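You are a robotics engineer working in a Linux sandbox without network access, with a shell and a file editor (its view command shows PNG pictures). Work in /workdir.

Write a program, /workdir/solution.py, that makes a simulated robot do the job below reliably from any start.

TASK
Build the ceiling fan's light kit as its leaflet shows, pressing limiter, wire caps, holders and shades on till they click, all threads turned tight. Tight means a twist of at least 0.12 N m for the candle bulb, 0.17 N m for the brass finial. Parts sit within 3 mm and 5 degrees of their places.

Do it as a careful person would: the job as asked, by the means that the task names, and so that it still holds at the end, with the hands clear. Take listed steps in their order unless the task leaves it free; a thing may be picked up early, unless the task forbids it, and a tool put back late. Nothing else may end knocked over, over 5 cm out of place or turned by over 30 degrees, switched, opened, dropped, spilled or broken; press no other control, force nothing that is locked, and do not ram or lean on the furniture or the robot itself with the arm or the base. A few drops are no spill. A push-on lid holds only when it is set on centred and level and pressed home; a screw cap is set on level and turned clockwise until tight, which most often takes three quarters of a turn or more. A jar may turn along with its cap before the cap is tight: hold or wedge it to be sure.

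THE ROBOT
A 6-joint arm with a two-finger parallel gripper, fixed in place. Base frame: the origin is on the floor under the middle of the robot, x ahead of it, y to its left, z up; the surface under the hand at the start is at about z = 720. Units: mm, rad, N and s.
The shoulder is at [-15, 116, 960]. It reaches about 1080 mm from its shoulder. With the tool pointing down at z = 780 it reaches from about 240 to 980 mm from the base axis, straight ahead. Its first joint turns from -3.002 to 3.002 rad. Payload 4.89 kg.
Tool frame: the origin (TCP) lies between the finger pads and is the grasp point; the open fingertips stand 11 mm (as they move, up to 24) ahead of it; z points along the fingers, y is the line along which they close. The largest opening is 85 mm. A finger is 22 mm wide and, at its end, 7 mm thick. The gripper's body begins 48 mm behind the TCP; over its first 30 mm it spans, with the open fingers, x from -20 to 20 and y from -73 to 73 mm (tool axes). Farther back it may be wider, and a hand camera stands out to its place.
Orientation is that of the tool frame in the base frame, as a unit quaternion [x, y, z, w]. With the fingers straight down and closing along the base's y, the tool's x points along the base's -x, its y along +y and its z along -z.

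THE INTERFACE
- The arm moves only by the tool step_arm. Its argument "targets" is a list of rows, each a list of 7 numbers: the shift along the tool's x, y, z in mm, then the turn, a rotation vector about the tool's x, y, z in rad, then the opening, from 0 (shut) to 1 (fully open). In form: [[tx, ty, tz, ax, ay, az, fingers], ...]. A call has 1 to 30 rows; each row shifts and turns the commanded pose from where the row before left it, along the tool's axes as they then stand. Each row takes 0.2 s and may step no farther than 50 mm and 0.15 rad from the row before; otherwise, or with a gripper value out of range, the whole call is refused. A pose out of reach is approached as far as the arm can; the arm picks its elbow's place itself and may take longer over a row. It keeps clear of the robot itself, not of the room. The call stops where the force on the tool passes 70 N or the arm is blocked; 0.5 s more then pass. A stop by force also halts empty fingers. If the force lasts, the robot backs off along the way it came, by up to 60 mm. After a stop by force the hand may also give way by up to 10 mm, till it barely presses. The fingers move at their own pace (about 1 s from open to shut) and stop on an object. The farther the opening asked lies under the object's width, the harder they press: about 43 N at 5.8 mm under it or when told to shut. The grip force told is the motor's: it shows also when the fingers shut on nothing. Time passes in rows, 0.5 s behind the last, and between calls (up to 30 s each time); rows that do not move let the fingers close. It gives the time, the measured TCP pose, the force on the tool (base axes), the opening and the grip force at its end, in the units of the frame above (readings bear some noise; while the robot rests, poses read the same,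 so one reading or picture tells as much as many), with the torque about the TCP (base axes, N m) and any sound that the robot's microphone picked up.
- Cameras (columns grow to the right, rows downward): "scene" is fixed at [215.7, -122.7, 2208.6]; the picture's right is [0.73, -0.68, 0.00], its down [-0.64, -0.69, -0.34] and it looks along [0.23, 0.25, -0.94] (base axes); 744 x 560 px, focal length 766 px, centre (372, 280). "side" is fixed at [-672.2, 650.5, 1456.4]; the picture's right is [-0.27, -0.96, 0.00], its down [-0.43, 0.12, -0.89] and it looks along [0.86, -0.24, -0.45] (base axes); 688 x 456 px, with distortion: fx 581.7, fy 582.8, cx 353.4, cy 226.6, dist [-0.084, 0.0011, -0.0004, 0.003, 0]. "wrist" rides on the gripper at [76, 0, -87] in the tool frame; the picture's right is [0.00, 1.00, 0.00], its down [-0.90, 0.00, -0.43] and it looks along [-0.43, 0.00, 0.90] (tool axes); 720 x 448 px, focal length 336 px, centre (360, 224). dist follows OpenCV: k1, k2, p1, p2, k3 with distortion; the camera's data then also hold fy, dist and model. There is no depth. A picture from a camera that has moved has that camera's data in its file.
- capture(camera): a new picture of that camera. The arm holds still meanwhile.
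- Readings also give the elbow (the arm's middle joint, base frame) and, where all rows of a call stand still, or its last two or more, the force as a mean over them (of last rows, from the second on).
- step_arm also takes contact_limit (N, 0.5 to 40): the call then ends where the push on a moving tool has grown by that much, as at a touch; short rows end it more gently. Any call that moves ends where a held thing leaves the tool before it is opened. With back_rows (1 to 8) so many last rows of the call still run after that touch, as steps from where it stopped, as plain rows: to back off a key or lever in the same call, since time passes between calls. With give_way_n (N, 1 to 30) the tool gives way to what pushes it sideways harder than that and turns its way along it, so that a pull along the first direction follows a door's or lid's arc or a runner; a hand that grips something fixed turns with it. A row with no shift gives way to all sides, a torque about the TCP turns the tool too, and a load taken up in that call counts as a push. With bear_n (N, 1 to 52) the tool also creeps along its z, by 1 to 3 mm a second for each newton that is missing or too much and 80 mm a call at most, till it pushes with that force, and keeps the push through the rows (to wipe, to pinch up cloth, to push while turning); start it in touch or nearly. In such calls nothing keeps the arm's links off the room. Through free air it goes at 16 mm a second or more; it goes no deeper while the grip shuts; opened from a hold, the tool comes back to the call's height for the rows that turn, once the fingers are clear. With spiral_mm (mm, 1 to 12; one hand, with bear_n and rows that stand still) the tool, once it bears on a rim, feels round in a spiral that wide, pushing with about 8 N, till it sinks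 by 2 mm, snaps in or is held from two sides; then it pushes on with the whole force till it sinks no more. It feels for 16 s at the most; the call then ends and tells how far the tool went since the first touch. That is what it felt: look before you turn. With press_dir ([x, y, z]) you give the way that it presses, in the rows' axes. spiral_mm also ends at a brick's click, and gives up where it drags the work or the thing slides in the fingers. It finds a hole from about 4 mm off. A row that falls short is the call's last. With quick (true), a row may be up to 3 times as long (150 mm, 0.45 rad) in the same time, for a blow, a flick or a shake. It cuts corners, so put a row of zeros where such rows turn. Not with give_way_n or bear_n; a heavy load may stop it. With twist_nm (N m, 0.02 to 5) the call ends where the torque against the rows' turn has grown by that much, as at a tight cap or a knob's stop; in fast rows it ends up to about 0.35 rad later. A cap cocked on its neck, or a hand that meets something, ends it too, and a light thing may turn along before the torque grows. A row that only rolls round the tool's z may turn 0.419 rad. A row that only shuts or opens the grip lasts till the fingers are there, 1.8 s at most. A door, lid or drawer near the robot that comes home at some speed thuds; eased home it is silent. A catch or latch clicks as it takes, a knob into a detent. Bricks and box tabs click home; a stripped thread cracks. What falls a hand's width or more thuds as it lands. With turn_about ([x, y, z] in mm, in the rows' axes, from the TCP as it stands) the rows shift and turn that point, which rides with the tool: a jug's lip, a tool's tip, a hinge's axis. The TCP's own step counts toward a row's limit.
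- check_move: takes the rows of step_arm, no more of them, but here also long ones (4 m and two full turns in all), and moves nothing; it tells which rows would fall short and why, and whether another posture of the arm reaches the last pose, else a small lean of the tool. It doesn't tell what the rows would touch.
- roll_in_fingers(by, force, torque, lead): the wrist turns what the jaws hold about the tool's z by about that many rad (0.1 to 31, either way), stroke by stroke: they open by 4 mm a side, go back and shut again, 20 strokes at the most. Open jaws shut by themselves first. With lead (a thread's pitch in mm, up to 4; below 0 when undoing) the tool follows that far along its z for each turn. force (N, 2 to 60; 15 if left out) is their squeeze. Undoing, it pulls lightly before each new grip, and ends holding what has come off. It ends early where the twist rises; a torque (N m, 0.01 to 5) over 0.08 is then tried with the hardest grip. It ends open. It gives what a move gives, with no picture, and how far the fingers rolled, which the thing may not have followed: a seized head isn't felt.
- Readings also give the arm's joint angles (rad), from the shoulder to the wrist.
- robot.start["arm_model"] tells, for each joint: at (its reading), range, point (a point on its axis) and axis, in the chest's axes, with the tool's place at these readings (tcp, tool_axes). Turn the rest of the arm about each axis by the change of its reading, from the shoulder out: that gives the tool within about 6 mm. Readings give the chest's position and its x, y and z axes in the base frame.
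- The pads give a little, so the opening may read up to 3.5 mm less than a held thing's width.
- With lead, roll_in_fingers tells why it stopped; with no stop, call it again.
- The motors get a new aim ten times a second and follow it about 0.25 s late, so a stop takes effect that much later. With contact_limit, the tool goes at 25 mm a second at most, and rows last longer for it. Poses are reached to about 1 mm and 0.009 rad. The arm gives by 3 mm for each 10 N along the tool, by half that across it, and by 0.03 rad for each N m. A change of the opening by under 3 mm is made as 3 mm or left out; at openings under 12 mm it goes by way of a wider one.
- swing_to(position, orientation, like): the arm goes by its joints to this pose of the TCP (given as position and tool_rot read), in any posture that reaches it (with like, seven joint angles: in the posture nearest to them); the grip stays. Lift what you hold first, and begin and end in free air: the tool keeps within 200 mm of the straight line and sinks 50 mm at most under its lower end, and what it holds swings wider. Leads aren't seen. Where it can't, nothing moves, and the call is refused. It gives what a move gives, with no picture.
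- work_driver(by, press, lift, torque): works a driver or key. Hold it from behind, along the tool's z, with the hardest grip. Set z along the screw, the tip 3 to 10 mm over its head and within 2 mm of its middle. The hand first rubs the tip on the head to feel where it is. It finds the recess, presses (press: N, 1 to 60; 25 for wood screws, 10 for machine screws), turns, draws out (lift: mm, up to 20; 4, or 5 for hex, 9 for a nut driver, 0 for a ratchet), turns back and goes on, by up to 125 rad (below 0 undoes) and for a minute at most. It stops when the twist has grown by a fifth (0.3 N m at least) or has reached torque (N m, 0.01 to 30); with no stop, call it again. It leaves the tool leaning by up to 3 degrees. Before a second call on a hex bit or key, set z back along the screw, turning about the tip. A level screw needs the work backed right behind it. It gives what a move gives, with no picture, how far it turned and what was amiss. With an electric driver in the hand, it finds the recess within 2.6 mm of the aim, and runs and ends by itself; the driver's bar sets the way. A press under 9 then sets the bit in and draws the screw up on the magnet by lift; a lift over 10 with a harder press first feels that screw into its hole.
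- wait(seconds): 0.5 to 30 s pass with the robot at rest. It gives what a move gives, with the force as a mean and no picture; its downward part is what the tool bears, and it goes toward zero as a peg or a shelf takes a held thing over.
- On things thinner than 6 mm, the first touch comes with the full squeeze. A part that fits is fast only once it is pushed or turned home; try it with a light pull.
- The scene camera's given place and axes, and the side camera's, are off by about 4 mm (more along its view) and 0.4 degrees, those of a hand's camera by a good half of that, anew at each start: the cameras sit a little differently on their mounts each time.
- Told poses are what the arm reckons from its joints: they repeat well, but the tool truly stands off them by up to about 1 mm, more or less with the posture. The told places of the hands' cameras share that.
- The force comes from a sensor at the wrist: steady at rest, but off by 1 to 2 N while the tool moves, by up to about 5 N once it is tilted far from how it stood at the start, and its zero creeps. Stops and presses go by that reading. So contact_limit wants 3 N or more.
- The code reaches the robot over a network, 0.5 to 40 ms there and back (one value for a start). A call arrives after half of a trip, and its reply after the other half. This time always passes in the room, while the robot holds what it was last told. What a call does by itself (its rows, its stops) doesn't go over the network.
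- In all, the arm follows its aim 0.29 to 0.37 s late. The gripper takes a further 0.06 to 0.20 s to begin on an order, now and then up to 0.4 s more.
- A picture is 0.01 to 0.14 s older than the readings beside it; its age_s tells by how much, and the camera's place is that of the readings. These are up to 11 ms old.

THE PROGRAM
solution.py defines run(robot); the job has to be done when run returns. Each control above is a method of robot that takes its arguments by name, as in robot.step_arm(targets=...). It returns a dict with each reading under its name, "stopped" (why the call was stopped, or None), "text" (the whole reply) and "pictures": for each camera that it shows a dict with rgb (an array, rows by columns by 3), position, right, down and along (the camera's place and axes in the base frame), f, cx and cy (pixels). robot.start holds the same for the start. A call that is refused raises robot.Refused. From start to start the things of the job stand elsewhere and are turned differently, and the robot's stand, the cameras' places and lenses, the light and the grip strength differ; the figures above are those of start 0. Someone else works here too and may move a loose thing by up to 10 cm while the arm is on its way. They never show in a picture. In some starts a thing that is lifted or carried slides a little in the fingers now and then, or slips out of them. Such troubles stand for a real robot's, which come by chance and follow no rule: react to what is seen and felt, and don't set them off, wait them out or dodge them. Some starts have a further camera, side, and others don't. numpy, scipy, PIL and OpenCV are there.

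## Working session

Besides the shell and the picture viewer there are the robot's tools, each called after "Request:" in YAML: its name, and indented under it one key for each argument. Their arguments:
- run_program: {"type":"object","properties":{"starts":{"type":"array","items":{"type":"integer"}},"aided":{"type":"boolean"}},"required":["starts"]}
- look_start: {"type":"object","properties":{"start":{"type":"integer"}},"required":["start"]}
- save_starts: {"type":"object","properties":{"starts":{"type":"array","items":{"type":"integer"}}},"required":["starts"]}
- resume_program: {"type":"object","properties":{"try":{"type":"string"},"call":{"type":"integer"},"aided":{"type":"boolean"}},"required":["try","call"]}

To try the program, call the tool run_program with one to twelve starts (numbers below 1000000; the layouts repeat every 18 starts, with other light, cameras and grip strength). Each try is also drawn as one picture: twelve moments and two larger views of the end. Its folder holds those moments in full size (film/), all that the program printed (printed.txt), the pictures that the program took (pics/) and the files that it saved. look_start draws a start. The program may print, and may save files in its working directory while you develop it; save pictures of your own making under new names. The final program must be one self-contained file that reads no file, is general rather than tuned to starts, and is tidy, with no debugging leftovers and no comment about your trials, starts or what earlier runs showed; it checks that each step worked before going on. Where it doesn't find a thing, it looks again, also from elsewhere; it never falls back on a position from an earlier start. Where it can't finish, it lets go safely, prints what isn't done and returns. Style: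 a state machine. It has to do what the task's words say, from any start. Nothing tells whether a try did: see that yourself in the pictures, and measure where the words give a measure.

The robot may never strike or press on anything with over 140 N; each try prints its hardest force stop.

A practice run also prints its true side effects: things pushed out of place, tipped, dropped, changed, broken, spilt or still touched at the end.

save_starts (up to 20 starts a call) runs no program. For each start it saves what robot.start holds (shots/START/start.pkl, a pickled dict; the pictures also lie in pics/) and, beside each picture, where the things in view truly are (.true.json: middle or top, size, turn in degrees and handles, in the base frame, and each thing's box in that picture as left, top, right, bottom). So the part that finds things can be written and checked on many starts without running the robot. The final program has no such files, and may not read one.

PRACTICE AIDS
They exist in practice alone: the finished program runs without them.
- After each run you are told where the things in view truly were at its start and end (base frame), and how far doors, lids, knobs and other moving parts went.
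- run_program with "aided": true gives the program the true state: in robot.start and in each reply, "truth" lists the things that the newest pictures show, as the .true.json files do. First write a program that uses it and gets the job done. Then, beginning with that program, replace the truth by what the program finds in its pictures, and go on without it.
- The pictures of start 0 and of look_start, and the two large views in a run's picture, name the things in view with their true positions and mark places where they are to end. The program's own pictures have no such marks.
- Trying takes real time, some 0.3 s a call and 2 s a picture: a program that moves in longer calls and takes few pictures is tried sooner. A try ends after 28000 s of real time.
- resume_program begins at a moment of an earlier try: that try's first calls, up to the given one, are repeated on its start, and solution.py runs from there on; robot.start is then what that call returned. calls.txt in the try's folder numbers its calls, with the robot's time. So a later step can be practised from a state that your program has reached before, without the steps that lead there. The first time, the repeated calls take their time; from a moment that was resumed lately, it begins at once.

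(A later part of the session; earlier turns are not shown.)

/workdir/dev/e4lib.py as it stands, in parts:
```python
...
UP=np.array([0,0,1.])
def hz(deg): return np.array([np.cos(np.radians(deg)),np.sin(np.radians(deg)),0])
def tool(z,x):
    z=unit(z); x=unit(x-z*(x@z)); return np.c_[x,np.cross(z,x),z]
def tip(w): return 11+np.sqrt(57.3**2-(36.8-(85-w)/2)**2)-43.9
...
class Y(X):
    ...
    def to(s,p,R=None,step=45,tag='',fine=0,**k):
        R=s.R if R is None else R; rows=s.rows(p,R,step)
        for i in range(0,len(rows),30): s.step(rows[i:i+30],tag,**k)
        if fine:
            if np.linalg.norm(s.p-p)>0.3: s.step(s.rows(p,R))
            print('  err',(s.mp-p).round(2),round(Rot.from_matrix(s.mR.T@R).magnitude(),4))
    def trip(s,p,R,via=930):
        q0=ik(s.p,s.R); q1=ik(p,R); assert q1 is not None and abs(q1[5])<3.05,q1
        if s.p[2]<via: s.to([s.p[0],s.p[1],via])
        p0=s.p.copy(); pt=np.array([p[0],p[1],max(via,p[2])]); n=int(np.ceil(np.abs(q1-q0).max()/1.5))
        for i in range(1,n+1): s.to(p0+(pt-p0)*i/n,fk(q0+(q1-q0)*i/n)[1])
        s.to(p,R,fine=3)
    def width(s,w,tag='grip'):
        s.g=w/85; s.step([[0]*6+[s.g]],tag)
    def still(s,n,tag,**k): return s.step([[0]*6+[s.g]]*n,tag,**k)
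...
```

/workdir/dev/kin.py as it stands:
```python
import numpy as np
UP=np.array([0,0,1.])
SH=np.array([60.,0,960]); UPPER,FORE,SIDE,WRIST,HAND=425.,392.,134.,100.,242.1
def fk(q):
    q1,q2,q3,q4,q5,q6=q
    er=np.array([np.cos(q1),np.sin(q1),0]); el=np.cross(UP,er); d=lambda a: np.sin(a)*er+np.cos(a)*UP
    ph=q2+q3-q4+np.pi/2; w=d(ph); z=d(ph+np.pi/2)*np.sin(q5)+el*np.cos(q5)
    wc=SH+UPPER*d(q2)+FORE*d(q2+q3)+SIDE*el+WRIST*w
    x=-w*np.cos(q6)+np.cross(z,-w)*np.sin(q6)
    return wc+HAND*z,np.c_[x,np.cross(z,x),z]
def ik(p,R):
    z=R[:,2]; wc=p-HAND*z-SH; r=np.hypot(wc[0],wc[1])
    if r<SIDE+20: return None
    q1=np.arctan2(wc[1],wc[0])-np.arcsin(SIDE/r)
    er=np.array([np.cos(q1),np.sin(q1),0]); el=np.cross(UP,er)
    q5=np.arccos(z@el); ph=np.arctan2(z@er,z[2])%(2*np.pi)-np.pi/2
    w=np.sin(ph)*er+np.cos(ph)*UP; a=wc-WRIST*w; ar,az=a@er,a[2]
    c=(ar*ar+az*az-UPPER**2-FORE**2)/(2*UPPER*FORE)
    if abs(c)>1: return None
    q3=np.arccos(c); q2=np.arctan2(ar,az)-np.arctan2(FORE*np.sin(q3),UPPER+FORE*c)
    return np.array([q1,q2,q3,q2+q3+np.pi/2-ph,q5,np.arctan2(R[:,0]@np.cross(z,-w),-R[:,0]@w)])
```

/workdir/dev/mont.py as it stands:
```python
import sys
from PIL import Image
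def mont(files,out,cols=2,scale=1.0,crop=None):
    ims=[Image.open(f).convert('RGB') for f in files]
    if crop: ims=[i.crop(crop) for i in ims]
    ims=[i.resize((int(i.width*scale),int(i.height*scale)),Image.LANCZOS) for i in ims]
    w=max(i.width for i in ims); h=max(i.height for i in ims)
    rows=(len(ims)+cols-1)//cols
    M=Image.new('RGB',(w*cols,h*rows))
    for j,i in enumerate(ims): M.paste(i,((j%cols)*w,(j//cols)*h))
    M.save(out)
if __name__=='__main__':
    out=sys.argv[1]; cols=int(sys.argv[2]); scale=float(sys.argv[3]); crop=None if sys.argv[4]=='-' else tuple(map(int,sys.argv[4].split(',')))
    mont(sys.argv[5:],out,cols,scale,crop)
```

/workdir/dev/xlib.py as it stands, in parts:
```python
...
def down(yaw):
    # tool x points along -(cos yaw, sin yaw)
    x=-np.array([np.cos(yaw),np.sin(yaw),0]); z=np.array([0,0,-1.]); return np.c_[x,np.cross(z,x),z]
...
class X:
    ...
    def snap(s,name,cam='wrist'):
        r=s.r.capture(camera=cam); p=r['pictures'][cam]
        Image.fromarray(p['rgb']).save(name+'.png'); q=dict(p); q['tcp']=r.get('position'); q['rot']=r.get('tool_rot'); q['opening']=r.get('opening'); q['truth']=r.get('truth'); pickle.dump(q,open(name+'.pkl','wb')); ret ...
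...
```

View /workdir/v/m.png

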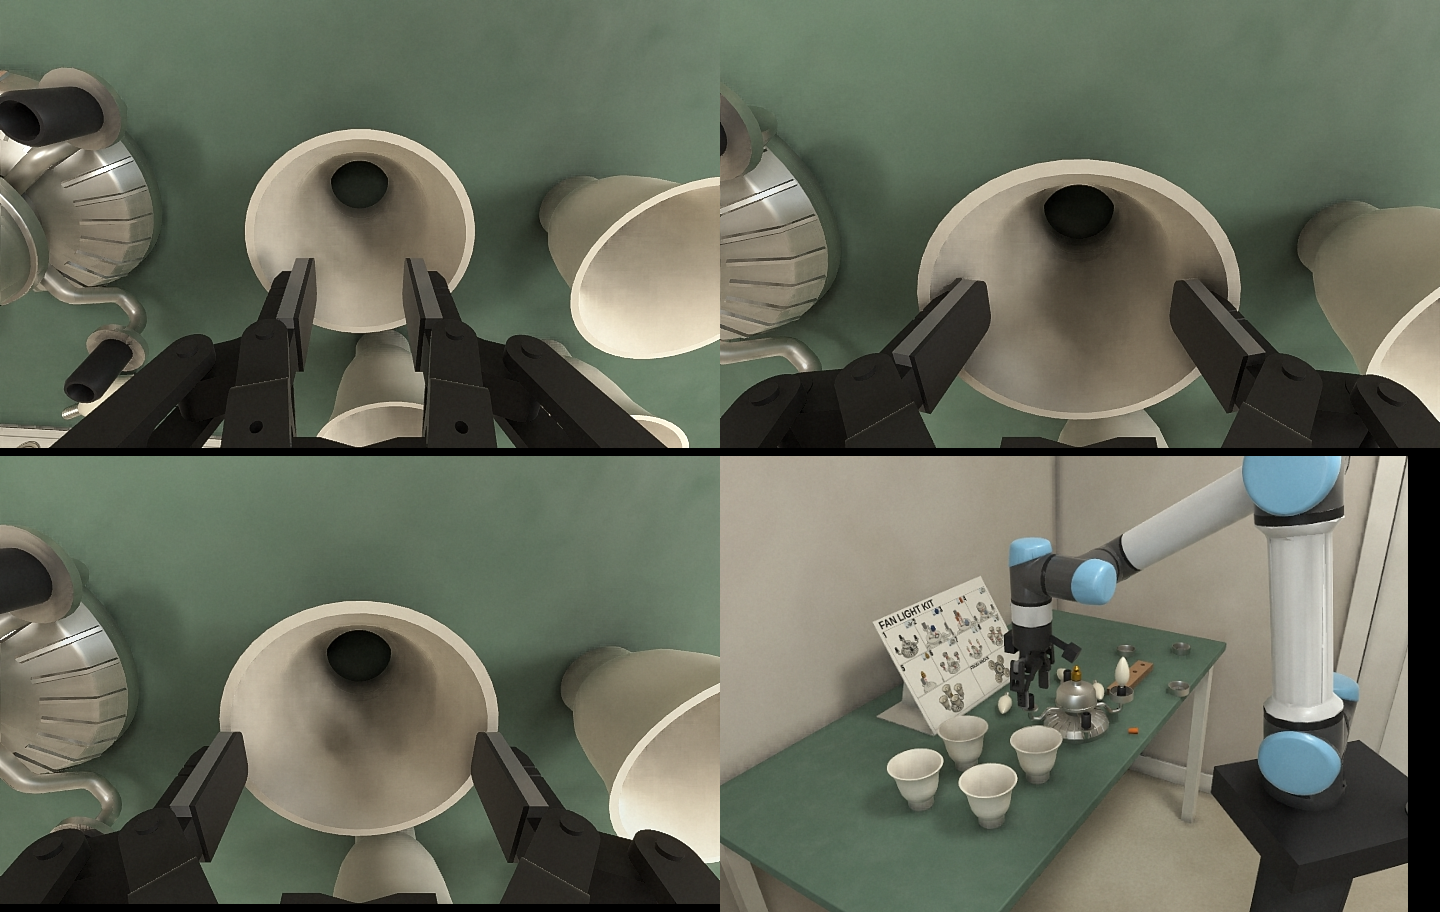

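```bash
cd /workdir
cat > dev/e13.py <<'EOF'
def tr(r,names=('glass',)):
    print('    ',[(t['centre'],t['yaw'],t['tilt']) for t in r.get('truth') or [] if any(n in t.get('name','') for n in names) and abs(t['centre'][0]-330)<20])
def run(robot):
    x=Y(robot); x.g=30/85
    po=np.array([330.56,449.8,720.7]); h=hz(140); first=1
    for lean,D in ((20,26),(12,26),(28,16),(15,36),(0,20)):
        th=np.radians(lean); z=-UP*np.cos(th)-h*np.sin(th); R=tool(z,-hz(50))
        rm=37+8*(96-D-48)/41+1.0; pg=po+h*rm+UP*(96-D)-z*tip(6)
        if first: x.trip(pg-z*40,R,via=960); first=0
        else: x.to(pg-z*40,R)
        x.to(pg,R,fine=1); x.width(0,'grip %d %d'%(lean,D)); tr(robot.capture(camera='side')); x.to(pg+UP*30,step=10,tag='lift'); x.snap('sh%d_%d'%(lean,D)); tr(robot.capture(camera='side'))
        x.to(pg+UP*4); x.to(pg-UP*4,step=2,contact_limit=4,tag='down'); x.width(30,''); x.to(x.p-z*40); r=robot.capture(camera='side'); tr(r)
        t=[t for t in r['truth'] if 'glass' in t['name'] and abs(t['centre'][0]-330)<20][0]; po[:2]=np.array(t['centre'][:2])+[0.5,0.5]
EOF
cat dev/xlib.py dev/kin.py dev/e4lib.py dev/e13.py > solution.py
```

```text
(no output)
```

Request:
resume_program:
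  try: "016_start0"
  call: 248
  aided: true

```text
start 0: the program crashed; ended at 602 s after 26 calls; force stops 1, the hardest at 70 N; side effects: none; picture: runs/018_start0/film.png
truly, at the start (base frame, mm): fan light fitter middle [511.0, 313.0, 791.0], turned -49.0 degrees; hub cover middle [853.0, 213.0, 747.0], turned 170.0 degrees; shade holder middle [558.0, 105.0, 730.0], turned -49.0 degrees; candle bulb middle [645.0, 464.0, 738.0], turned 163.0 degrees; glass shade middle [304.0, 694.0, 768.0], turned -138.0 degrees; shade holder middle [609.0, -7.0, 730.0], turned -41.0 degrees; candle bulb middle [649.0, 213.0, 738.0], turned 171.0 degrees; glass shade middle [414.0, 591.0, 768.0], turned 175.0 degrees; shade holder middle [858.0, -130.0, 730.0], turned -92.0 degrees; candle bulb middle [759.0, 275.0, 738.0], turned 9.0 degrees; glass shade middle [330.0, 449.0, 768.0], turned -42.0 degrees; shade holder middle [888.0, 43.0, 730.0], turned 15.0 degrees; candle bulb middle [684.0, 15.0, 738.0], turned 127.0 degrees; glass shade middle [216.0, 565.0, 768.0], turned 152.0 degrees; wire cap middle [409.0, 211.0, 727.0], turned 26.0 degrees; wire cap middle [441.0, 189.0, 727.0], turned 64.0 degrees
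truly, at the end (base frame, mm): fan light fitter middle [511.0, 312.0, 791.0], turned -50.0 degrees; hub cover middle [512.0, 312.0, 821.0], turned 169.0 degrees; shade holder middle [502.0, 200.0, 796.0], turned -52.0 degrees; candle bulb middle [645.0, 464.0, 738.0], turned 163.0 degrees; glass shade middle [304.0, 694.0, 768.0], turned -138.0 degrees; shade holder middle [609.0, -7.0, 730.0], turned -41.0 degrees; candle bulb middle [649.0, 213.0, 738.0], turned 171.0 degrees; glass shade middle [414.0, 591.0, 768.0], turned 175.0 degrees; shade holder middle [858.0, -130.0, 730.0], turned -92.0 degrees; candle bulb middle [759.0, 275.0, 738.0], turned 9.0 degrees; glass shade middle [307.0, 467.0, 768.0], turned -42.0 degrees; shade holder middle [888.0, 43.0, 730.0], turned 15.0 degrees; candle bulb middle [502.0, 200.0, 848.0], turned -106.0 degrees; glass shade middle [216.0, 565.0, 768.0], turned 152.0 degrees; wire cap middle [441.0, 189.0, 727.0], turned 64.0 degrees; brass finial middle [511.0, 312.0, 865.0], turned 120.0 degrees
  err [-0.11 -0.23  0.04] 0.0028
  err [ 0.41  0.06 -0.07] 0.0028
grip 20 26 t 588.0 [293.1, 481.9, 815.5] F [1.6, -1.8, 5.4] T [-0.34, -0.4, 0.0] o 5.9 42.4 mean force: [0.59, -1.13, 2.92]
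     [([329.0, 451.0, 769.0], -42.0, 2)]
lift t 589.3 [291.2, 481.7, 842.1] F [0.0, 0.0, -1.1] T [0.03, 0.05, -0.03] o 5.9 41.5 
     [([325.0, 452.0, 793.0], -42.0, 4)]
down t 591.3 [292.1, 482.7, 818.0] F [-0.3, 0.5, 1.2] T [-0.02, 0.0, 0.01] o 5.9 41.7 stopped in row 3: the force on the tool changed by as much as was asked; 
     [([324.0, 455.0, 768.0], -42.0, 0)]
  err [-0.03  0.06 -0.5 ] 0.0048
grip 12 26 t 596.4 [289.8, 485.6, 818.5] F [1.8, -3.0, 11.2] T [-0.68, -0.75, -0.08] o 7.6 43.1 mean force: [0.68, -1.46, 5.42]
     [([323.0, 456.0, 770.0], -42.0, 5)]
lift t 597.6 [287.7, 485.9, 839.8] F [-0.8, 0.0, -1.0] T [0.02, -0.07, 0.0] o 5.9 42.4 
     [([316.0, 460.0, 786.0], -42.0, 12)]
 t 598.8 [287.1, 486.4, 825.4] F [0.1, -0.1, -0.7] T [0.05, 0.06, 0.0] o 5.9 41.2 stops so far: 1, the hardest at 70 N | stopped in row 1: the force on the tool passed its limit at 70 N (the readings are from after the stop); the commanded pose is now the measured one
down t 599.9 [287.0, 486.6, 825.4] F [-0.2, 0.3, 1.1] T [-0.1, 0.0, -0.01] o 5.9 41.8 stops so far: 1, the hardest at 70 N | stopped in row 3: the force on the tool changed by as much as was asked; 
     []
Traceback (most recent call last):
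  File "solution.py", line 120, in run
    t=[t for t in r['truth'] if 'glass' in t['name'] and abs(t['centre'][0]-330)<20][0]; po[:2]=np.array(t['centre'][:2])+[0.5,0.5]
      ~~~~~~~~~~~~~~~~~~~~~~~~~~~~~~~~~~~~~~~~~~~~~~~~~~~~~~~~~~~~~~~~~~~~~~~~~~~~~~^^^
IndexError: list index out of range
```

```bash
cd /workdir; cut -c1-150 runs/018_start0/printed.txt | head -24; python dev/mont.py v/m.png 3 0.7 - runs/018_start0/sh*.png $(ls runs/018_start0/pics/*side.png | sed -n 2p)
```

```text
  err [-0.11 -0.23  0.04] 0.0028
  err [ 0.41  0.06 -0.07] 0.0028
grip 20 26 t 588.0 [293.1, 481.9, 815.5] F [1.6, -1.8, 5.4] T [-0.34, -0.4, 0.0] o 5.9 42.4 mean force: [0.59, -1.13, 2.92]
     [([329.0, 451.0, 769.0], -42.0, 2)]
lift t 589.3 [291.2, 481.7, 842.1] F [0.0, 0.0, -1.1] T [0.03, 0.05, -0.03] o 5.9 41.5 
     [([325.0, 452.0, 793.0], -42.0, 4)]
down t 591.3 [292.1, 482.7, 818.0] F [-0.3, 0.5, 1.2] T [-0.02, 0.0, 0.01] o 5.9 41.7 stopped in row 3: the force on the tool changed by as much as wa
     [([324.0, 455.0, 768.0], -42.0, 0)]
  err [-0.03  0.06 -0.5 ] 0.0048
grip 12 26 t 596.4 [289.8, 485.6, 818.5] F [1.8, -3.0, 11.2] T [-0.68, -0.75, -0.08] o 7.6 43.1 mean force: [0.68, -1.46, 5.42]
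     [([323.0, 456.0, 770.0], -42.0, 5)]
lift t 597.6 [287.7, 485.9, 839.8] F [-0.8, 0.0, -1.0] T [0.02, -0.07, 0.0] o 5.9 42.4 
     [([316.0, 460.0, 786.0], -42.0, 12)]
 t 598.8 [287.1, 486.4, 825.4] F [0.1, -0.1, -0.7] T [0.05, 0.06, 0.0] o 5.9 41.2 stops so far: 1, the hardest at 70 N | stopped in row 1: the force o
down t 599.9 [287.0, 486.6, 825.4] F [-0.2, 0.3, 1.1] T [-0.1, 0.0, -0.01] o 5.9 41.8 stops so far: 1, the hardest at 70 N | stopped in row 3: the for
     []
Traceback (most recent call last):
  File "solution.py", line 120, in run
    t=[t for t in r['truth'] if 'glass' in t['name'] and abs(t['centre'][0]-330)<20][0]; po[:2]=np.array(t['centre'][:2])+[0.5,0.5]
      ~~~~~~~~~~~~~~~~~~~~~~~~~~~~~~~~~~~~~~~~~~~~~~~~~~~~~~~~~~~~~~~~~~~~~~~~~~~~~~^^^
```

View /workdir/v/m.png

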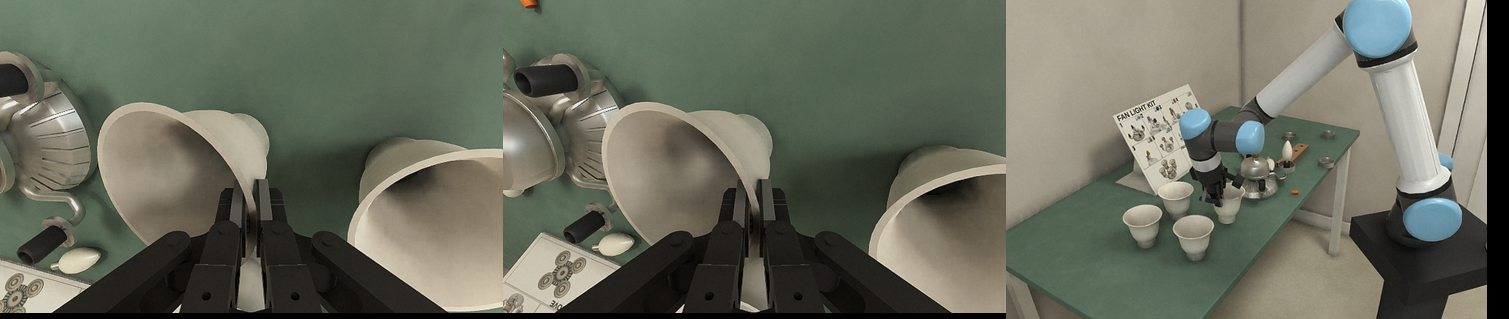

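```bash
cd /workdir
cat > dev/e13.py <<'EOF'
def tr(r,names=('glass','fitter')):
    print('    ',[(t['centre'],t['yaw'],t['tilt']) for t in r.get('truth') or [] if any(n in t.get('name','') for n in names) and t['centre'][2]>775])
def run(robot):
    x=Y(robot); x.g=26/85
    po=np.array([330.56,449.8,720.7]); h=hz(140); lean,D=24,26
    th=np.radians(lean); z=-UP*np.cos(th)-h*np.sin(th); R=tool(z,-hz(50))
    rm=37+8*(96-D-48)/41+0.3; pg=po+h*rm+UP*(96-D)-z*tip(6)
    x.trip(pg-z*40,R,via=960)
    x.to(pg,R,fine=1); x.width(0,'grip'); x.to(pg+UP*30,step=10,tag='lift'); x.snap('shheld'); tr(robot.capture(camera='side'))
    S=np.array([503.3,200.2,721.24+69]); Dr=Rot.from_euler('z',86-140,degrees=True).as_matrix()
    pd=S+Dr@(pg-po); Rd=Dr@R
    x.trip(pd+UP*120,Rd,via=1020); x.snap('shover'); tr(robot.capture(camera='side'))
    x.to(pd+UP*70,step=4,contact_limit=4,tag='down'); x.snap('shmid'); x.to(pd-UP*2,step=4,contact_limit=4,tag='down'); print('gap',x.mp-pd); x.snap('shon'); tr(robot.capture(camera='side'))
    for f in (5,10,15,20,25,30,35):
        x.still(5,'bear%d'%f,bear_n=f,press_dir=[float(a) for a in x.R.T@-UP]); print('gap',x.mp-pd); s='snap' in x.last['text']; tr(robot.capture(camera='side'))
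        if s: break
    x.snap('shpressed'); x.width(18); x.to(x.p-Rd[:,2]*50); x.snap('shdone'); tr(robot.capture(camera='side'))
EOF
cat dev/xlib.py dev/kin.py dev/e4lib.py dev/e13.py > solution.py
```

```text
(no output)
```

Request:
resume_program:
  try: "016_start0"
  call: 248
  aided: true

```text
start 0: the program ran to its end; ended at 618 s after 37 calls; force stops 0; side effects: none; picture: runs/019_start0/film.png
truly, at the start (base frame, mm): fan light fitter middle [511.0, 313.0, 791.0], turned -49.0 degrees; hub cover middle [853.0, 213.0, 747.0], turned 170.0 degrees; shade holder middle [558.0, 105.0, 730.0], turned -49.0 degrees; candle bulb middle [645.0, 464.0, 738.0], turned 163.0 degrees; glass shade middle [304.0, 694.0, 768.0], turned -138.0 degrees; shade holder middle [609.0, -7.0, 730.0], turned -41.0 degrees; candle bulb middle [649.0, 213.0, 738.0], turned 171.0 degrees; glass shade middle [414.0, 591.0, 768.0], turned 175.0 degrees; shade holder middle [858.0, -130.0, 730.0], turned -92.0 degrees; candle bulb middle [759.0, 275.0, 738.0], turned 9.0 degrees; glass shade middle [330.0, 449.0, 768.0], turned -42.0 degrees; shade holder middle [888.0, 43.0, 730.0], turned 15.0 degrees; candle bulb middle [684.0, 15.0, 738.0], turned 127.0 degrees; glass shade middle [216.0, 565.0, 768.0], turned 152.0 degrees; wire cap middle [409.0, 211.0, 727.0], turned 26.0 degrees; wire cap middle [441.0, 189.0, 727.0], turned 64.0 degrees
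truly, at the end (base frame, mm): fan light fitter middle [511.0, 312.0, 791.0], turned -50.0 degrees; hub cover middle [512.0, 312.0, 821.0], turned 169.0 degrees; shade holder middle [502.0, 200.0, 796.0], turned -52.0 degrees; candle bulb middle [645.0, 464.0, 738.0], turned 163.0 degrees; glass shade middle [304.0, 694.0, 768.0], turned -138.0 degrees; shade holder middle [609.0, -7.0, 730.0], turned -41.0 degrees; candle bulb middle [649.0, 213.0, 738.0], turned 171.0 degrees; glass shade middle [414.0, 591.0, 768.0], turned 175.0 degrees; shade holder middle [858.0, -130.0, 730.0], turned -92.0 degrees; candle bulb middle [759.0, 275.0, 738.0], turned 9.0 degrees; glass shade middle [502.0, 200.0, 839.0], turned -97.0 degrees; shade holder middle [888.0, 43.0, 730.0], turned 15.0 degrees; candle bulb middle [502.0, 200.0, 848.0], turned -106.0 degrees; glass shade middle [216.0, 565.0, 768.0], turned 152.0 degrees; wire cap middle [441.0, 189.0, 727.0], turned 64.0 degrees; brass finial middle [511.0, 312.0, 865.0], turned 120.0 degrees
43.2] F [-0.7, -0.4, -1.0] T [0.08, -0.04, 0.02] o 5.6 41.6 
     [([511.0, 312.0, 791.0], -50.0, 0), ([328.0, 451.0, 797.0], -42.0, 0)]
  err [ 0.21 -0.17 -0.67] 0.0025
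     [([511.0, 312.0, 791.0], -50.0, 0), ([503.0, 203.0, 956.0], -96.0, 0)]
down t 598.8 [507.3, 252.1, 952.0] F [0.0, -0.5, -0.2] T [0.18, -0.03, 0.0] o 5.6 41.2 
down t 602.6 [507.5, 251.1, 897.8] F [0.0, -0.8, 1.3] T [0.11, -0.01, -0.02] o 5.6 41.2 stopped in row 16: the force on the tool changed by as much as was asked; 
gap [ 0.60815762 -0.46573918 15.3276361 ]
     [([511.0, 312.0, 791.0], -50.0, 0), ([503.0, 202.0, 852.0], -96.0, 0)]
bear5 t 604.5 [506.8, 251.8, 897.6] F [0.5, -1.2, 3.7] T [-0.09, 0.03, -0.03] o 5.6 41.4 mean force: [0.23, -1.26, 3.28]
gap [-0.09184238  0.23426082 15.1276361 ]
     [([511.0, 312.0, 791.0], -50.0, 0), ([503.0, 203.0, 852.0], -96.0, 0)]
bear10 t 606.1 [507.0, 252.0, 897.5] F [-0.8, -0.5, 9.0] T [-0.15, 0.05, -0.04] o 5.6 41.3 mean force: [-0.5, -0.62, 8.14]
gap [ 0.10815762  0.43426082 15.0276361 ]
     [([511.0, 312.0, 791.0], -50.0, 0), ([503.0, 203.0, 852.0], -96.0, 0)]
bear15 t 607.7 [507.3, 252.5, 897.4] F [-1.6, -0.3, 14.3] T [-0.27, 0.15, -0.05] o 5.9 41.7 mean force: [-1.4, -0.32, 13.23]
gap [ 0.40815762  0.93426082 14.9276361 ]
     [([511.0, 312.0, 791.0], -50.0, 0), ([503.0, 203.0, 852.0], -97.0, 1)]
bear20 t 609.3 [507.5, 252.5, 897.4] F [-2.0, 1.3, 17.4] T [-0.25, 0.23, -0.09] o 5.9 41.5 mean force: [-1.64, 0.38, 17.5]
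gap [ 0.60815762  0.93426082 14.9276361 ]
     [([511.0, 312.0, 791.0], -50.0, 0), ([503.0, 203.0, 852.0], -96.0, 1)]
bear25 t 611.0 [507.2, 253.3, 897.2] F [-1.6, 1.3, 23.8] T [-0.42, 0.23, -0.09] o 5.9 41.5 mean force: [-1.67, 1.3, 22.78]
gap [ 0.30815762  1.73426082 14.7276361 ]
     [([511.0, 312.0, 791.0], -50.0, 0), ([503.0, 203.0, 852.0], -96.0, 1)]
bear30 t 612.6 [507.6, 253.6, 896.9] F [-2.8, 2.2, 26.9] T [-0.38, 0.22, -0.06] o 5.9 41.4 mean force: [-2.72, 1.73, 27.06]
gap [ 0.70815762  2.03426082 14.4276361 ]
     [([511.0, 312.0, 791.0], -50.0, 0), ([503.0, 204.0, 852.0], -97.0, 1)]
bear35 t 614.2 [508.0, 254.0, 896.5] F [-2.0, 2.2, 32.7] T [-0.55, 0.21, -0.07] o 5.9 42.2 mean force: [-2.44, 2.28, 32.17]
gap [ 1.10815762  2.43426082 14.0276361 ]
     [([511.0, 312.0, 791.0], -50.0, 0), ([503.0, 204.0, 852.0], -97.0, 2)]
grip t 616.9 [507.9, 253.5, 896.8] F [-0.3, -0.6, 0.9] T [0.07, -0.06, 0.0] o 17.9 0.2 mean force: [-0.39, -0.79, 0.91]
     [([511.0, 312.0, 791.0], -50.0, 0), ([502.0, 200.0, 839.0], -97.0, 0)]
```

```bash
cd /workdir; cut -c1-200 runs/019_start0/printed.txt | head -14; python dev/mont.py v/m.png 3 0.7 - runs/019_start0/sh{held,over,mid,on,pressed,done}.png
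```

```text
  err [-0.35 -0.46 -0.37] 0.002
  err [ 0.38 -0.1   0.37] 0.0026
grip t 587.8 [291.6, 482.7, 813.7] F [0.6, -1.1, 1.8] T [0.01, -0.1, 0.01] o 5.9 41.7 mean force: [0.15, -0.66, 1.41]
lift t 589.0 [291.4, 482.8, 843.2] F [-0.7, -0.4, -1.0] T [0.08, -0.04, 0.02] o 5.6 41.6 
     [([511.0, 312.0, 791.0], -50.0, 0), ([328.0, 451.0, 797.0], -42.0, 0)]
  err [ 0.21 -0.17 -0.67] 0.0025
     [([511.0, 312.0, 791.0], -50.0, 0), ([503.0, 203.0, 956.0], -96.0, 0)]
down t 598.8 [507.3, 252.1, 952.0] F [0.0, -0.5, -0.2] T [0.18, -0.03, 0.0] o 5.6 41.2 
down t 602.6 [507.5, 251.1, 897.8] F [0.0, -0.8, 1.3] T [0.11, -0.01, -0.02] o 5.6 41.2 stopped in row 16: the force on the tool changed by as much as was asked; 
gap [ 0.60815762 -0.46573918 15.3276361 ]
     [([511.0, 312.0, 791.0], -50.0, 0), ([503.0, 202.0, 852.0], -96.0, 0)]
bear5 t 604.5 [506.8, 251.8, 897.6] F [0.5, -1.2, 3.7] T [-0.09, 0.03, -0.03] o 5.6 41.4 mean force: [0.23, -1.26, 3.28]
gap [-0.09184238  0.23426082 15.1276361 ]
     [([511.0, 312.0, 791.0], -50.0, 0), ([503.0, 203.0, 852.0], -96.0, 0)]
```

View /workdir/v/m.png

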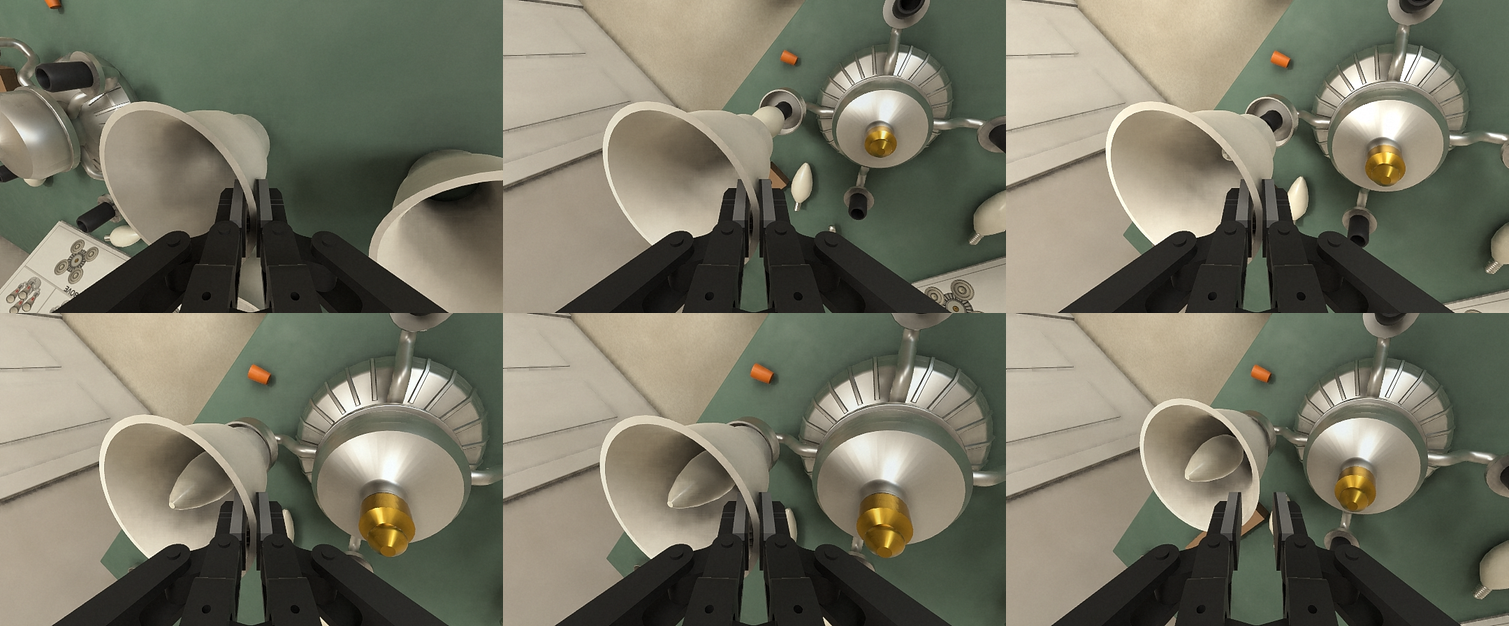

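```bash
cd /workdir; tail -4 runs/019_start0/calls.txt
cat > dev/e14.py <<'EOF'
def tr(r,names=('glass','fitter')):
    print('    ',[(t['centre'],t['yaw'],t['tilt']) for t in r.get('truth') or [] if any(n in t.get('name','') for n in names) and t['centre'][2]>775])
def run(robot):
    x=Y(robot); x.g=18/85
    po=np.array([503.3,200.4,721.24+71]); h=hz(86); lean,D=24,26
    th=np.radians(lean); z=-UP*np.cos(th)-h*np.sin(th); R=x.R
    pg=po+h*39+UP*(96-D)-z*tip(6); pd=pg-UP*2
    x.to(pg-z*40); x.to(pg,R,fine=1,step=10); x.width(0,'grip')
    for f in (5,10,15,20,25,30,35,40):
        x.still(5,'bear%d'%f,bear_n=f,press_dir=[float(a) for a in x.R.T@-UP]); print('gap',x.mp-pd); s='snap' in x.last['text']; tr(robot.capture(camera='side'))
        if s: break
    x.snap('shpressed'); x.width(18); x.to(x.p-R[:,2]*50); x.snap('shdone'); tr(robot.capture(camera='side'))
EOF
cat dev/xlib.py dev/kin.py dev/e4lib.py dev/e14.py > solution.py
```

```text
282 616.9 s step_arm
283 617.9 s step_arm
284 617.9 s capture
285 618.1 s capture
```

Request:
resume_program:
  try: "019_start0"
  call: 283
  aided: true

```text
start 0: the program ran to its end; ended at 639 s after 25 calls; force stops 0; side effects: none; picture: runs/020_start0/film.png
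truly, at the start (base frame, mm): fan light fitter middle [511.0, 313.0, 791.0], turned -49.0 degrees; hub cover middle [853.0, 213.0, 747.0], turned 170.0 degrees; shade holder middle [558.0, 105.0, 730.0], turned -49.0 degrees; candle bulb middle [645.0, 464.0, 738.0], turned 163.0 degrees; glass shade middle [304.0, 694.0, 768.0], turned -138.0 degrees; shade holder middle [609.0, -7.0, 730.0], turned -41.0 degrees; candle bulb middle [649.0, 213.0, 738.0], turned 171.0 degrees; glass shade middle [414.0, 591.0, 768.0], turned 175.0 degrees; shade holder middle [858.0, -130.0, 730.0], turned -92.0 degrees; candle bulb middle [759.0, 275.0, 738.0], turned 9.0 degrees; glass shade middle [330.0, 449.0, 768.0], turned -42.0 degrees; shade holder middle [888.0, 43.0, 730.0], turned 15.0 degrees; candle bulb middle [684.0, 15.0, 738.0], turned 127.0 degrees; glass shade middle [216.0, 565.0, 768.0], turned 152.0 degrees; wire cap middle [409.0, 211.0, 727.0], turned 26.0 degrees; wire cap middle [441.0, 189.0, 727.0], turned 64.0 degrees
truly, at the end (base frame, mm): fan light fitter middle [511.0, 312.0, 791.0], turned -49.0 degrees; hub cover middle [512.0, 312.0, 821.0], turned 169.0 degrees; shade holder middle [503.0, 200.0, 796.0], turned -52.0 degrees; candle bulb middle [645.0, 464.0, 738.0], turned 163.0 degrees; glass shade middle [304.0, 694.0, 768.0], turned -138.0 degrees; shade holder middle [609.0, -7.0, 730.0], turned -41.0 degrees; candle bulb middle [649.0, 213.0, 738.0], turned 171.0 degrees; glass shade middle [414.0, 591.0, 768.0], turned 175.0 degrees; shade holder middle [858.0, -130.0, 730.0], turned -92.0 degrees; candle bulb middle [759.0, 275.0, 738.0], turned 9.0 degrees; glass shade middle [503.0, 200.0, 839.0], turned -98.0 degrees;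 shade holder middle [888.0, 43.0, 730.0], turned 15.0 degrees; candle bulb middle [503.0, 200.0, 848.0], turned -106.0 degrees; glass shade middle [216.0, 565.0, 768.0], turned 152.0 degrees; wire cap middle [441.0, 189.0, 727.0], turned 64.0 degrees; brass finial middle [511.0, 312.0, 865.0], turned 120.0 degrees
  err [1.29 0.22 0.03] 0.0
grip t 622.3 [507.7, 249.3, 884.6] F [-0.3, -0.2, 1.4] T [0.09, -0.06, -0.02] o 5.6 41.5 mean force: [-0.28, -0.12, 1.35]
bear5 t 623.9 [507.8, 249.6, 884.4] F [-1.1, -0.5, 6.1] T [-0.01, 0.0, -0.07] o 5.6 42.0 mean force: [-0.94, -0.38, 4.55]
gap [1.08901403 0.4206281  1.9276361 ]
     [([511.0, 312.0, 791.0], -50.0, 0), ([503.0, 200.0, 839.0], -97.0, 0)]
bear10 t 625.6 [507.6, 249.6, 884.0] F [-1.0, 0.5, 11.0] T [-0.06, -0.05, -0.05] o 5.9 42.0 mean force: [-1.08, 0.11, 9.24]
gap [0.88901403 0.4206281  1.5276361 ]
     [([511.0, 312.0, 791.0], -50.0, 0), ([503.0, 200.0, 839.0], -97.0, 1)]
bear15 t 627.2 [507.8, 250.0, 883.6] F [-1.6, 0.5, 13.4] T [-0.15, 0.01, -0.06] o 5.9 42.0 mean force: [-1.65, 0.49, 13.34]
gap [1.08901403 0.8206281  1.1276361 ]
     [([511.0, 312.0, 791.0], -50.0, 0), ([503.0, 200.0, 839.0], -97.0, 1)]
bear20 t 628.8 [507.6, 250.3, 882.3] F [-1.6, 1.7, 17.6] T [-0.33, 0.11, -0.08] o 5.9 41.8 mean force: [-1.71, 1.49, 17.46]
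gap [ 0.88901403  1.1206281  -0.1723639 ]
     [([511.0, 312.0, 791.0], -49.0, 0), ([503.0, 201.0, 838.0], -97.0, 1)]
bear25 t 630.4 [507.6, 250.4, 882.2] F [-1.6, 2.0, 25.2] T [-0.34, 0.17, -0.1] o 5.9 41.4 mean force: [-1.93, 1.69, 24.23]
gap [ 0.88901403  1.2206281  -0.2723639 ]
     [([511.0, 312.0, 791.0], -49.0, 0), ([503.0, 201.0, 838.0], -97.0, 1)]
bear30 t 632.1 [508.1, 251.4, 881.9] F [-3.0, 2.0, 29.5] T [-0.49, 0.26, -0.15] o 5.9 41.4 mean force: [-2.96, 2.02, 28.64]
gap [ 1.38901403  2.2206281  -0.5723639 ]
     [([511.0, 312.0, 791.0], -49.0, 0), ([503.0, 201.0, 838.0], -97.0, 2)]
bear35 t 633.7 [508.4, 251.6, 881.6] F [-4.8, 4.1, 34.5] T [-0.57, 0.16, -0.08] o 5.9 41.8 mean force: [-4.74, 3.89, 33.9]
gap [ 1.68901403  2.4206281  -0.8723639 ]
     [([511.0, 312.0, 791.0], -49.0, 0), ([504.0, 201.0, 838.0], -97.0, 2)]
bear40 t 635.3 [508.9, 252.4, 880.8] F [-3.3, 6.3, 41.6] T [-0.57, 0.0, -0.04] o 6.4 41.9 mean force: [-2.38, 5.08, 38.32]
gap [ 2.18901403  3.2206281  -1.6723639 ]
     [([511.0, 312.0, 791.0], -49.0, 0), ([504.0, 202.0, 839.0], -97.0, 3)]
grip t 637.8 [509.4, 251.3, 882.7] F [0.1, -0.5, 0.9] T [0.11, -0.02, -0.03] o 17.9 0.0 mean force: [0.0, -0.65, 1.5]
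     [([511.0, 312.0, 791.0], -49.0, 0), ([503.0, 200.0, 839.0], -98.0, 0)]
```

```bash
cd /workdir; cut -c1-200 runs/020_start0/printed.txt | head -8
```

```text
  err [1.29 0.22 0.03] 0.0
grip t 622.3 [507.7, 249.3, 884.6] F [-0.3, -0.2, 1.4] T [0.09, -0.06, -0.02] o 5.6 41.5 mean force: [-0.28, -0.12, 1.35]
bear5 t 623.9 [507.8, 249.6, 884.4] F [-1.1, -0.5, 6.1] T [-0.01, 0.0, -0.07] o 5.6 42.0 mean force: [-0.94, -0.38, 4.55]
gap [1.08901403 0.4206281  1.9276361 ]
     [([511.0, 312.0, 791.0], -50.0, 0), ([503.0, 200.0, 839.0], -97.0, 0)]
bear10 t 625.6 [507.6, 249.6, 884.0] F [-1.0, 0.5, 11.0] T [-0.06, -0.05, -0.05] o 5.9 42.0 mean force: [-1.08, 0.11, 9.24]
gap [0.88901403 0.4206281  1.5276361 ]
     [([511.0, 312.0, 791.0], -50.0, 0), ([503.0, 200.0, 839.0], -97.0, 1)]
```

```bash
cd /workdir; cat > dev/e14.py <<'EOF'
def tr(r,names=('glass','fitter')):
    print('    ',[(t['centre'],t['yaw'],t['tilt']) for t in r.get('truth') or [] if any(n in t.get('name','') for n in names) and t['centre'][2]>775])
def run(robot):
    x=Y(robot); x.g=18/85
    po=np.array([503.6,200.4,721.24+71]); R=down(0); pg=po+UP*(96+11); pd=pg
    x.to(x.p+UP*20); x.g=1; x.to(pg+UP*25,R); x.to(pg+UP*4,R,fine=1); x.to(pg-UP*10,R,step=2,contact_limit=4,tag='down');print('gap',x.mp-pd)
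    for f in (10,15,20,25,30,35,40):
        x.still(5,'bear%d'%f,bear_n=f); print('gap',x.mp-pd); s='snap' in x.last['text']; tr(robot.capture(camera='side'))
        if s: break
    x.snap('shpressed'); x.to(x.p+UP*50); x.snap('shdone'); tr(robot.capture(camera='side'))
EOF
cat dev/xlib.py dev/kin.py dev/e4lib.py dev/e14.py > solution.py
```

```text
(no output)
```

Request:
resume_program:
  try: "019_start0"
  call: 283
  aided: true

```text
start 0: the program ran to its end; ended at 630 s after 16 calls; force stops 0; side effects: none; picture: runs/021_start0/film.png
truly, at the start (base frame, mm): fan light fitter middle [511.0, 313.0, 791.0], turned -49.0 degrees; hub cover middle [853.0, 213.0, 747.0], turned 170.0 degrees; shade holder middle [558.0, 105.0, 730.0], turned -49.0 degrees; candle bulb middle [645.0, 464.0, 738.0], turned 163.0 degrees; glass shade middle [304.0, 694.0, 768.0], turned -138.0 degrees; shade holder middle [609.0, -7.0, 730.0], turned -41.0 degrees; candle bulb middle [649.0, 213.0, 738.0], turned 171.0 degrees; glass shade middle [414.0, 591.0, 768.0], turned 175.0 degrees; shade holder middle [858.0, -130.0, 730.0], turned -92.0 degrees; candle bulb middle [759.0, 275.0, 738.0], turned 9.0 degrees; glass shade middle [330.0, 449.0, 768.0], turned -42.0 degrees; shade holder middle [888.0, 43.0, 730.0], turned 15.0 degrees; candle bulb middle [684.0, 15.0, 738.0], turned 127.0 degrees; glass shade middle [216.0, 565.0, 768.0], turned 152.0 degrees; wire cap middle [409.0, 211.0, 727.0], turned 26.0 degrees; wire cap middle [441.0, 189.0, 727.0], turned 64.0 degrees
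truly, at the end (base frame, mm): fan light fitter middle [511.0, 312.0, 791.0], turned -49.0 degrees; hub cover middle [512.0, 312.0, 821.0], turned 169.0 degrees; shade holder middle [503.0, 200.0, 796.0], turned -52.0 degrees; candle bulb middle [645.0, 464.0, 738.0], turned 163.0 degrees; glass shade middle [304.0, 694.0, 768.0], turned -138.0 degrees; shade holder middle [609.0, -7.0, 730.0], turned -41.0 degrees; candle bulb middle [649.0, 213.0, 738.0], turned 171.0 degrees; glass shade middle [414.0, 591.0, 768.0], turned 175.0 degrees; shade holder middle [858.0, -130.0, 730.0], turned -92.0 degrees; candle bulb middle [759.0, 275.0, 738.0], turned 9.0 degrees; glass shade middle [503.0, 200.0, 838.0], turned -97.0 degrees; shade holder middle [888.0, 43.0, 730.0], turned 15.0 degrees; candle bulb middle [503.0, 200.0, 848.0], turned -106.0 degrees; glass shade middle [216.0, 565.0, 768.0], turned 152.0 degrees; wire cap middle [441.0, 189.0, 727.0], turned 64.0 degrees; brass finial middle [511.0, 312.0, 865.0], turned 120.0 degrees
  err [ 0.5  -0.6  -0.54] 0.0087
down t 622.4 [504.2, 200.0, 897.9] F [-0.2, 0.9, 1.5] T [-0.07, 0.0, 0.0] o 84.8 0.0 stopped in row 5: the force on the tool changed by as much as was asked; 
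gap [ 0.6  -0.4  -1.34]
bear10 t 624.0 [504.9, 200.4, 896.4] F [-1.5, 1.2, 8.3] T [0.15, 0.0, 0.0] o 85.7 2.7 mean force: [-1.24, 1.0, 7.03]
gap [ 1.3   0.   -2.84]
     [([511.0, 312.0, 791.0], -50.0, 0), ([503.0, 200.0, 839.0], -97.0, 0)]
bear15 t 625.6 [504.5, 200.3, 892.3] F [-1.6, -0.6, 13.5] T [-0.18, 0.05, 0.0] o 86.8 5.2 mean force: [-1.41, -0.25, 10.54]
gap [ 0.9  -0.1  -6.94]
     [([511.0, 312.0, 791.0], -50.0, 0), ([503.0, 200.0, 839.0], -97.0, 0)]
bear20 t 627.3 [504.8, 200.6, 891.9] F [-2.7, -0.8, 18.8] T [-0.24, 0.08, 0.0] o 87.1 7.7 mean force: [-2.74, -0.92, 18.71]
gap [ 1.2   0.2  -7.34]
     [([511.0, 312.0, 791.0], -49.0, 0), ([503.0, 200.0, 839.0], -97.0, 0)]
bear25 t 628.9 [504.6, 200.4, 890.9] F [-4.7, -1.0, 21.7] T [-0.29, 0.17, 0.01] o 87.1 7.3 mean force: [-3.45, -0.94, 22.71] | heard: snap
gap [ 1.    0.   -8.34]
     [([511.0, 312.0, 791.0], -49.0, 0), ([503.0, 200.0, 838.0], -97.0, 0)]
 t 630.0 [504.5, 200.3, 931.5] F [0.2, 0.3, 0.3] T [-0.03, 0.05, -0.02] o 85.1 0.1 stopped in row 2: the held thing left the tool; the commanded pose is now the measured one
     [([511.0, 312.0, 791.0], -49.0, 0), ([503.0, 200.0, 838.0], -97.0, 0)]
```

```bash
cd /workdir; cut -c1-200 runs/021_start0/printed.txt | head -8; python dev/mont.py v/m.png 2 1 - runs/021_start0/sh{pressed,done}.png
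```

```text
  err [ 0.5  -0.6  -0.54] 0.0087
down t 622.4 [504.2, 200.0, 897.9] F [-0.2, 0.9, 1.5] T [-0.07, 0.0, 0.0] o 84.8 0.0 stopped in row 5: the force on the tool changed by as much as was asked; 
gap [ 0.6  -0.4  -1.34]
bear10 t 624.0 [504.9, 200.4, 896.4] F [-1.5, 1.2, 8.3] T [0.15, 0.0, 0.0] o 85.7 2.7 mean force: [-1.24, 1.0, 7.03]
gap [ 1.3   0.   -2.84]
     [([511.0, 312.0, 791.0], -50.0, 0), ([503.0, 200.0, 839.0], -97.0, 0)]
bear15 t 625.6 [504.5, 200.3, 892.3] F [-1.6, -0.6, 13.5] T [-0.18, 0.05, 0.0] o 86.8 5.2 mean force: [-1.41, -0.25, 10.54]
gap [ 0.9  -0.1  -6.94]
```

View /workdir/v/m.png

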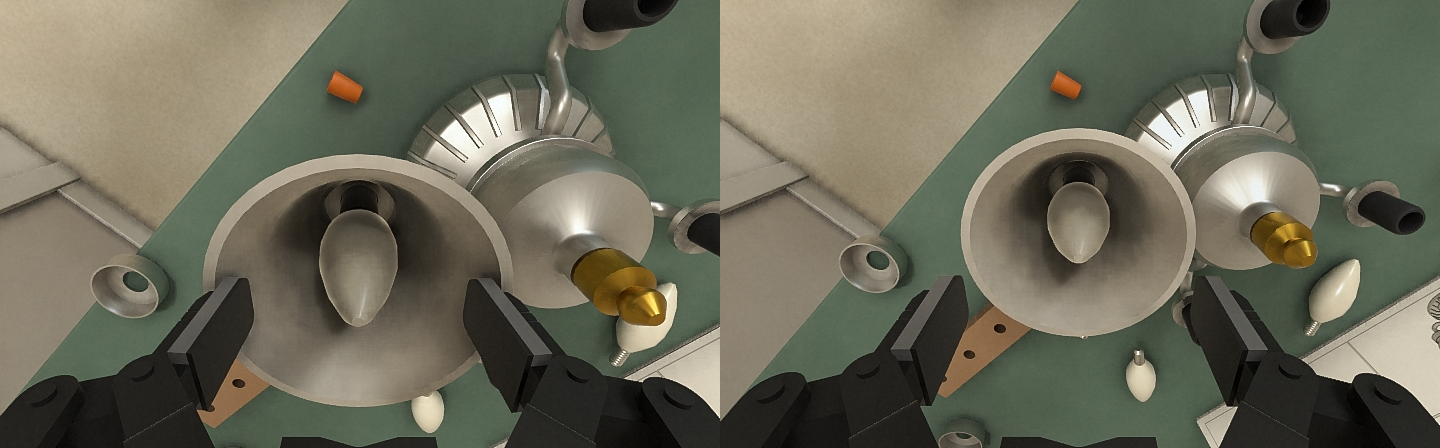

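```bash
cd /workdir
sed -i "s/for f in (10,15,20,25,30,35,40):/for f in (25,35,45,52):/; s/        if s: break//" dev/e14.py; cat dev/xlib.py dev/kin.py dev/e4lib.py dev/e14.py > solution.py
```

```text
(no output)
```

Request:
resume_program:
  try: "019_start0"
  call: 283
  aided: true

```text
start 0: the program ran to its end; ended at 630 s after 16 calls; force stops 0; side effects: none; picture: runs/022_start0/film.png
truly, at the start (base frame, mm): fan light fitter middle [511.0, 313.0, 791.0], turned -49.0 degrees; hub cover middle [853.0, 213.0, 747.0], turned 170.0 degrees; shade holder middle [558.0, 105.0, 730.0], turned -49.0 degrees; candle bulb middle [645.0, 464.0, 738.0], turned 163.0 degrees; glass shade middle [304.0, 694.0, 768.0], turned -138.0 degrees; shade holder middle [609.0, -7.0, 730.0], turned -41.0 degrees; candle bulb middle [649.0, 213.0, 738.0], turned 171.0 degrees; glass shade middle [414.0, 591.0, 768.0], turned 175.0 degrees; shade holder middle [858.0, -130.0, 730.0], turned -92.0 degrees; candle bulb middle [759.0, 275.0, 738.0], turned 9.0 degrees; glass shade middle [330.0, 449.0, 768.0], turned -42.0 degrees; shade holder middle [888.0, 43.0, 730.0], turned 15.0 degrees; candle bulb middle [684.0, 15.0, 738.0], turned 127.0 degrees; glass shade middle [216.0, 565.0, 768.0], turned 152.0 degrees; wire cap middle [409.0, 211.0, 727.0], turned 26.0 degrees; wire cap middle [441.0, 189.0, 727.0], turned 64.0 degrees
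truly, at the end (base frame, mm): fan light fitter middle [511.0, 312.0, 791.0], turned -49.0 degrees; hub cover middle [512.0, 312.0, 821.0], turned 170.0 degrees; shade holder middle [503.0, 200.0, 796.0], turned -52.0 degrees; candle bulb middle [645.0, 464.0, 738.0], turned 163.0 degrees; glass shade middle [304.0, 694.0, 768.0], turned -138.0 degrees; shade holder middle [609.0, -7.0, 730.0], turned -41.0 degrees; candle bulb middle [649.0, 213.0, 738.0], turned 171.0 degrees; glass shade middle [414.0, 591.0, 768.0], turned 175.0 degrees; shade holder middle [858.0, -130.0, 730.0], turned -92.0 degrees; candle bulb middle [759.0, 275.0, 738.0], turned 9.0 degrees; glass shade middle [503.0, 200.0, 838.0], turned -97.0 degrees; shade holder middle [888.0, 43.0, 730.0], turned 15.0 degrees; candle bulb middle [503.0, 200.0, 848.0], turned -106.0 degrees; glass shade middle [216.0, 565.0, 768.0], turned 152.0 degrees; wire cap middle [441.0, 189.0, 727.0], turned 64.0 degrees; brass finial middle [511.0, 312.0, 865.0], turned 120.0 degrees
  err [ 0.5  -0.6  -0.54] 0.0087
down t 622.4 [504.2, 199.9, 898.0] F [0.0, 0.4, 1.5] T [-0.1, -0.01, 0.0] o 85.1 0.5 stopped in row 5: the force on the tool changed by as much as was asked; 
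gap [ 0.6  -0.5  -1.24]
bear25 t 624.0 [504.9, 200.4, 891.7] F [-1.7, -0.8, 23.5] T [-0.26, 0.25, 0.0] o 87.1 7.5 mean force: [-1.24, -0.35, 15.74]
gap [ 1.3   0.   -7.54]
     [([511.0, 312.0, 791.0], -50.0, 0), ([503.0, 200.0, 839.0], -97.0, 0)]
bear35 t 625.6 [504.8, 200.3, 890.6] F [-5.4, -1.0, 33.9] T [-0.32, 0.24, 0.04] o 87.1 7.2 mean force: [-5.62, -0.9, 32.71] | heard: snap
gap [ 1.2  -0.1  -8.64]
     [([511.0, 311.0, 791.0], -49.0, 0), ([503.0, 200.0, 838.0], -97.0, 0)]
bear45 t 627.3 [504.9, 200.2, 890.6] F [-7.6, -2.8, 43.5] T [-0.25, 0.27, 0.12] o 87.1 8.1 mean force: [-7.51, -2.68, 42.96]
gap [ 1.3  -0.2  -8.64]
     [([511.0, 311.0, 791.0], -49.0, 0), ([503.0, 199.0, 838.0], -97.0, 0)]
bear52 t 628.9 [505.1, 199.6, 890.5] F [-9.4, -3.8, 50.8] T [-0.18, 0.27, 0.18] o 87.1 8.0 mean force: [-9.28, -3.77, 50.4]
gap [ 1.5  -0.8  -8.74]
     [([511.0, 311.0, 792.0], -49.0, 0), ([503.0, 199.0, 838.0], -97.0, 1)]
 t 630.0 [504.1, 200.1, 918.8] F [0.0, 0.4, 0.1] T [-0.05, 0.01, -0.03] o 85.1 0.1 stopped in row 2: the held thing left the tool; the commanded pose is now the measured one
     [([511.0, 312.0, 791.0], -49.0, 0), ([503.0, 200.0, 838.0], -97.0, 0)]
```

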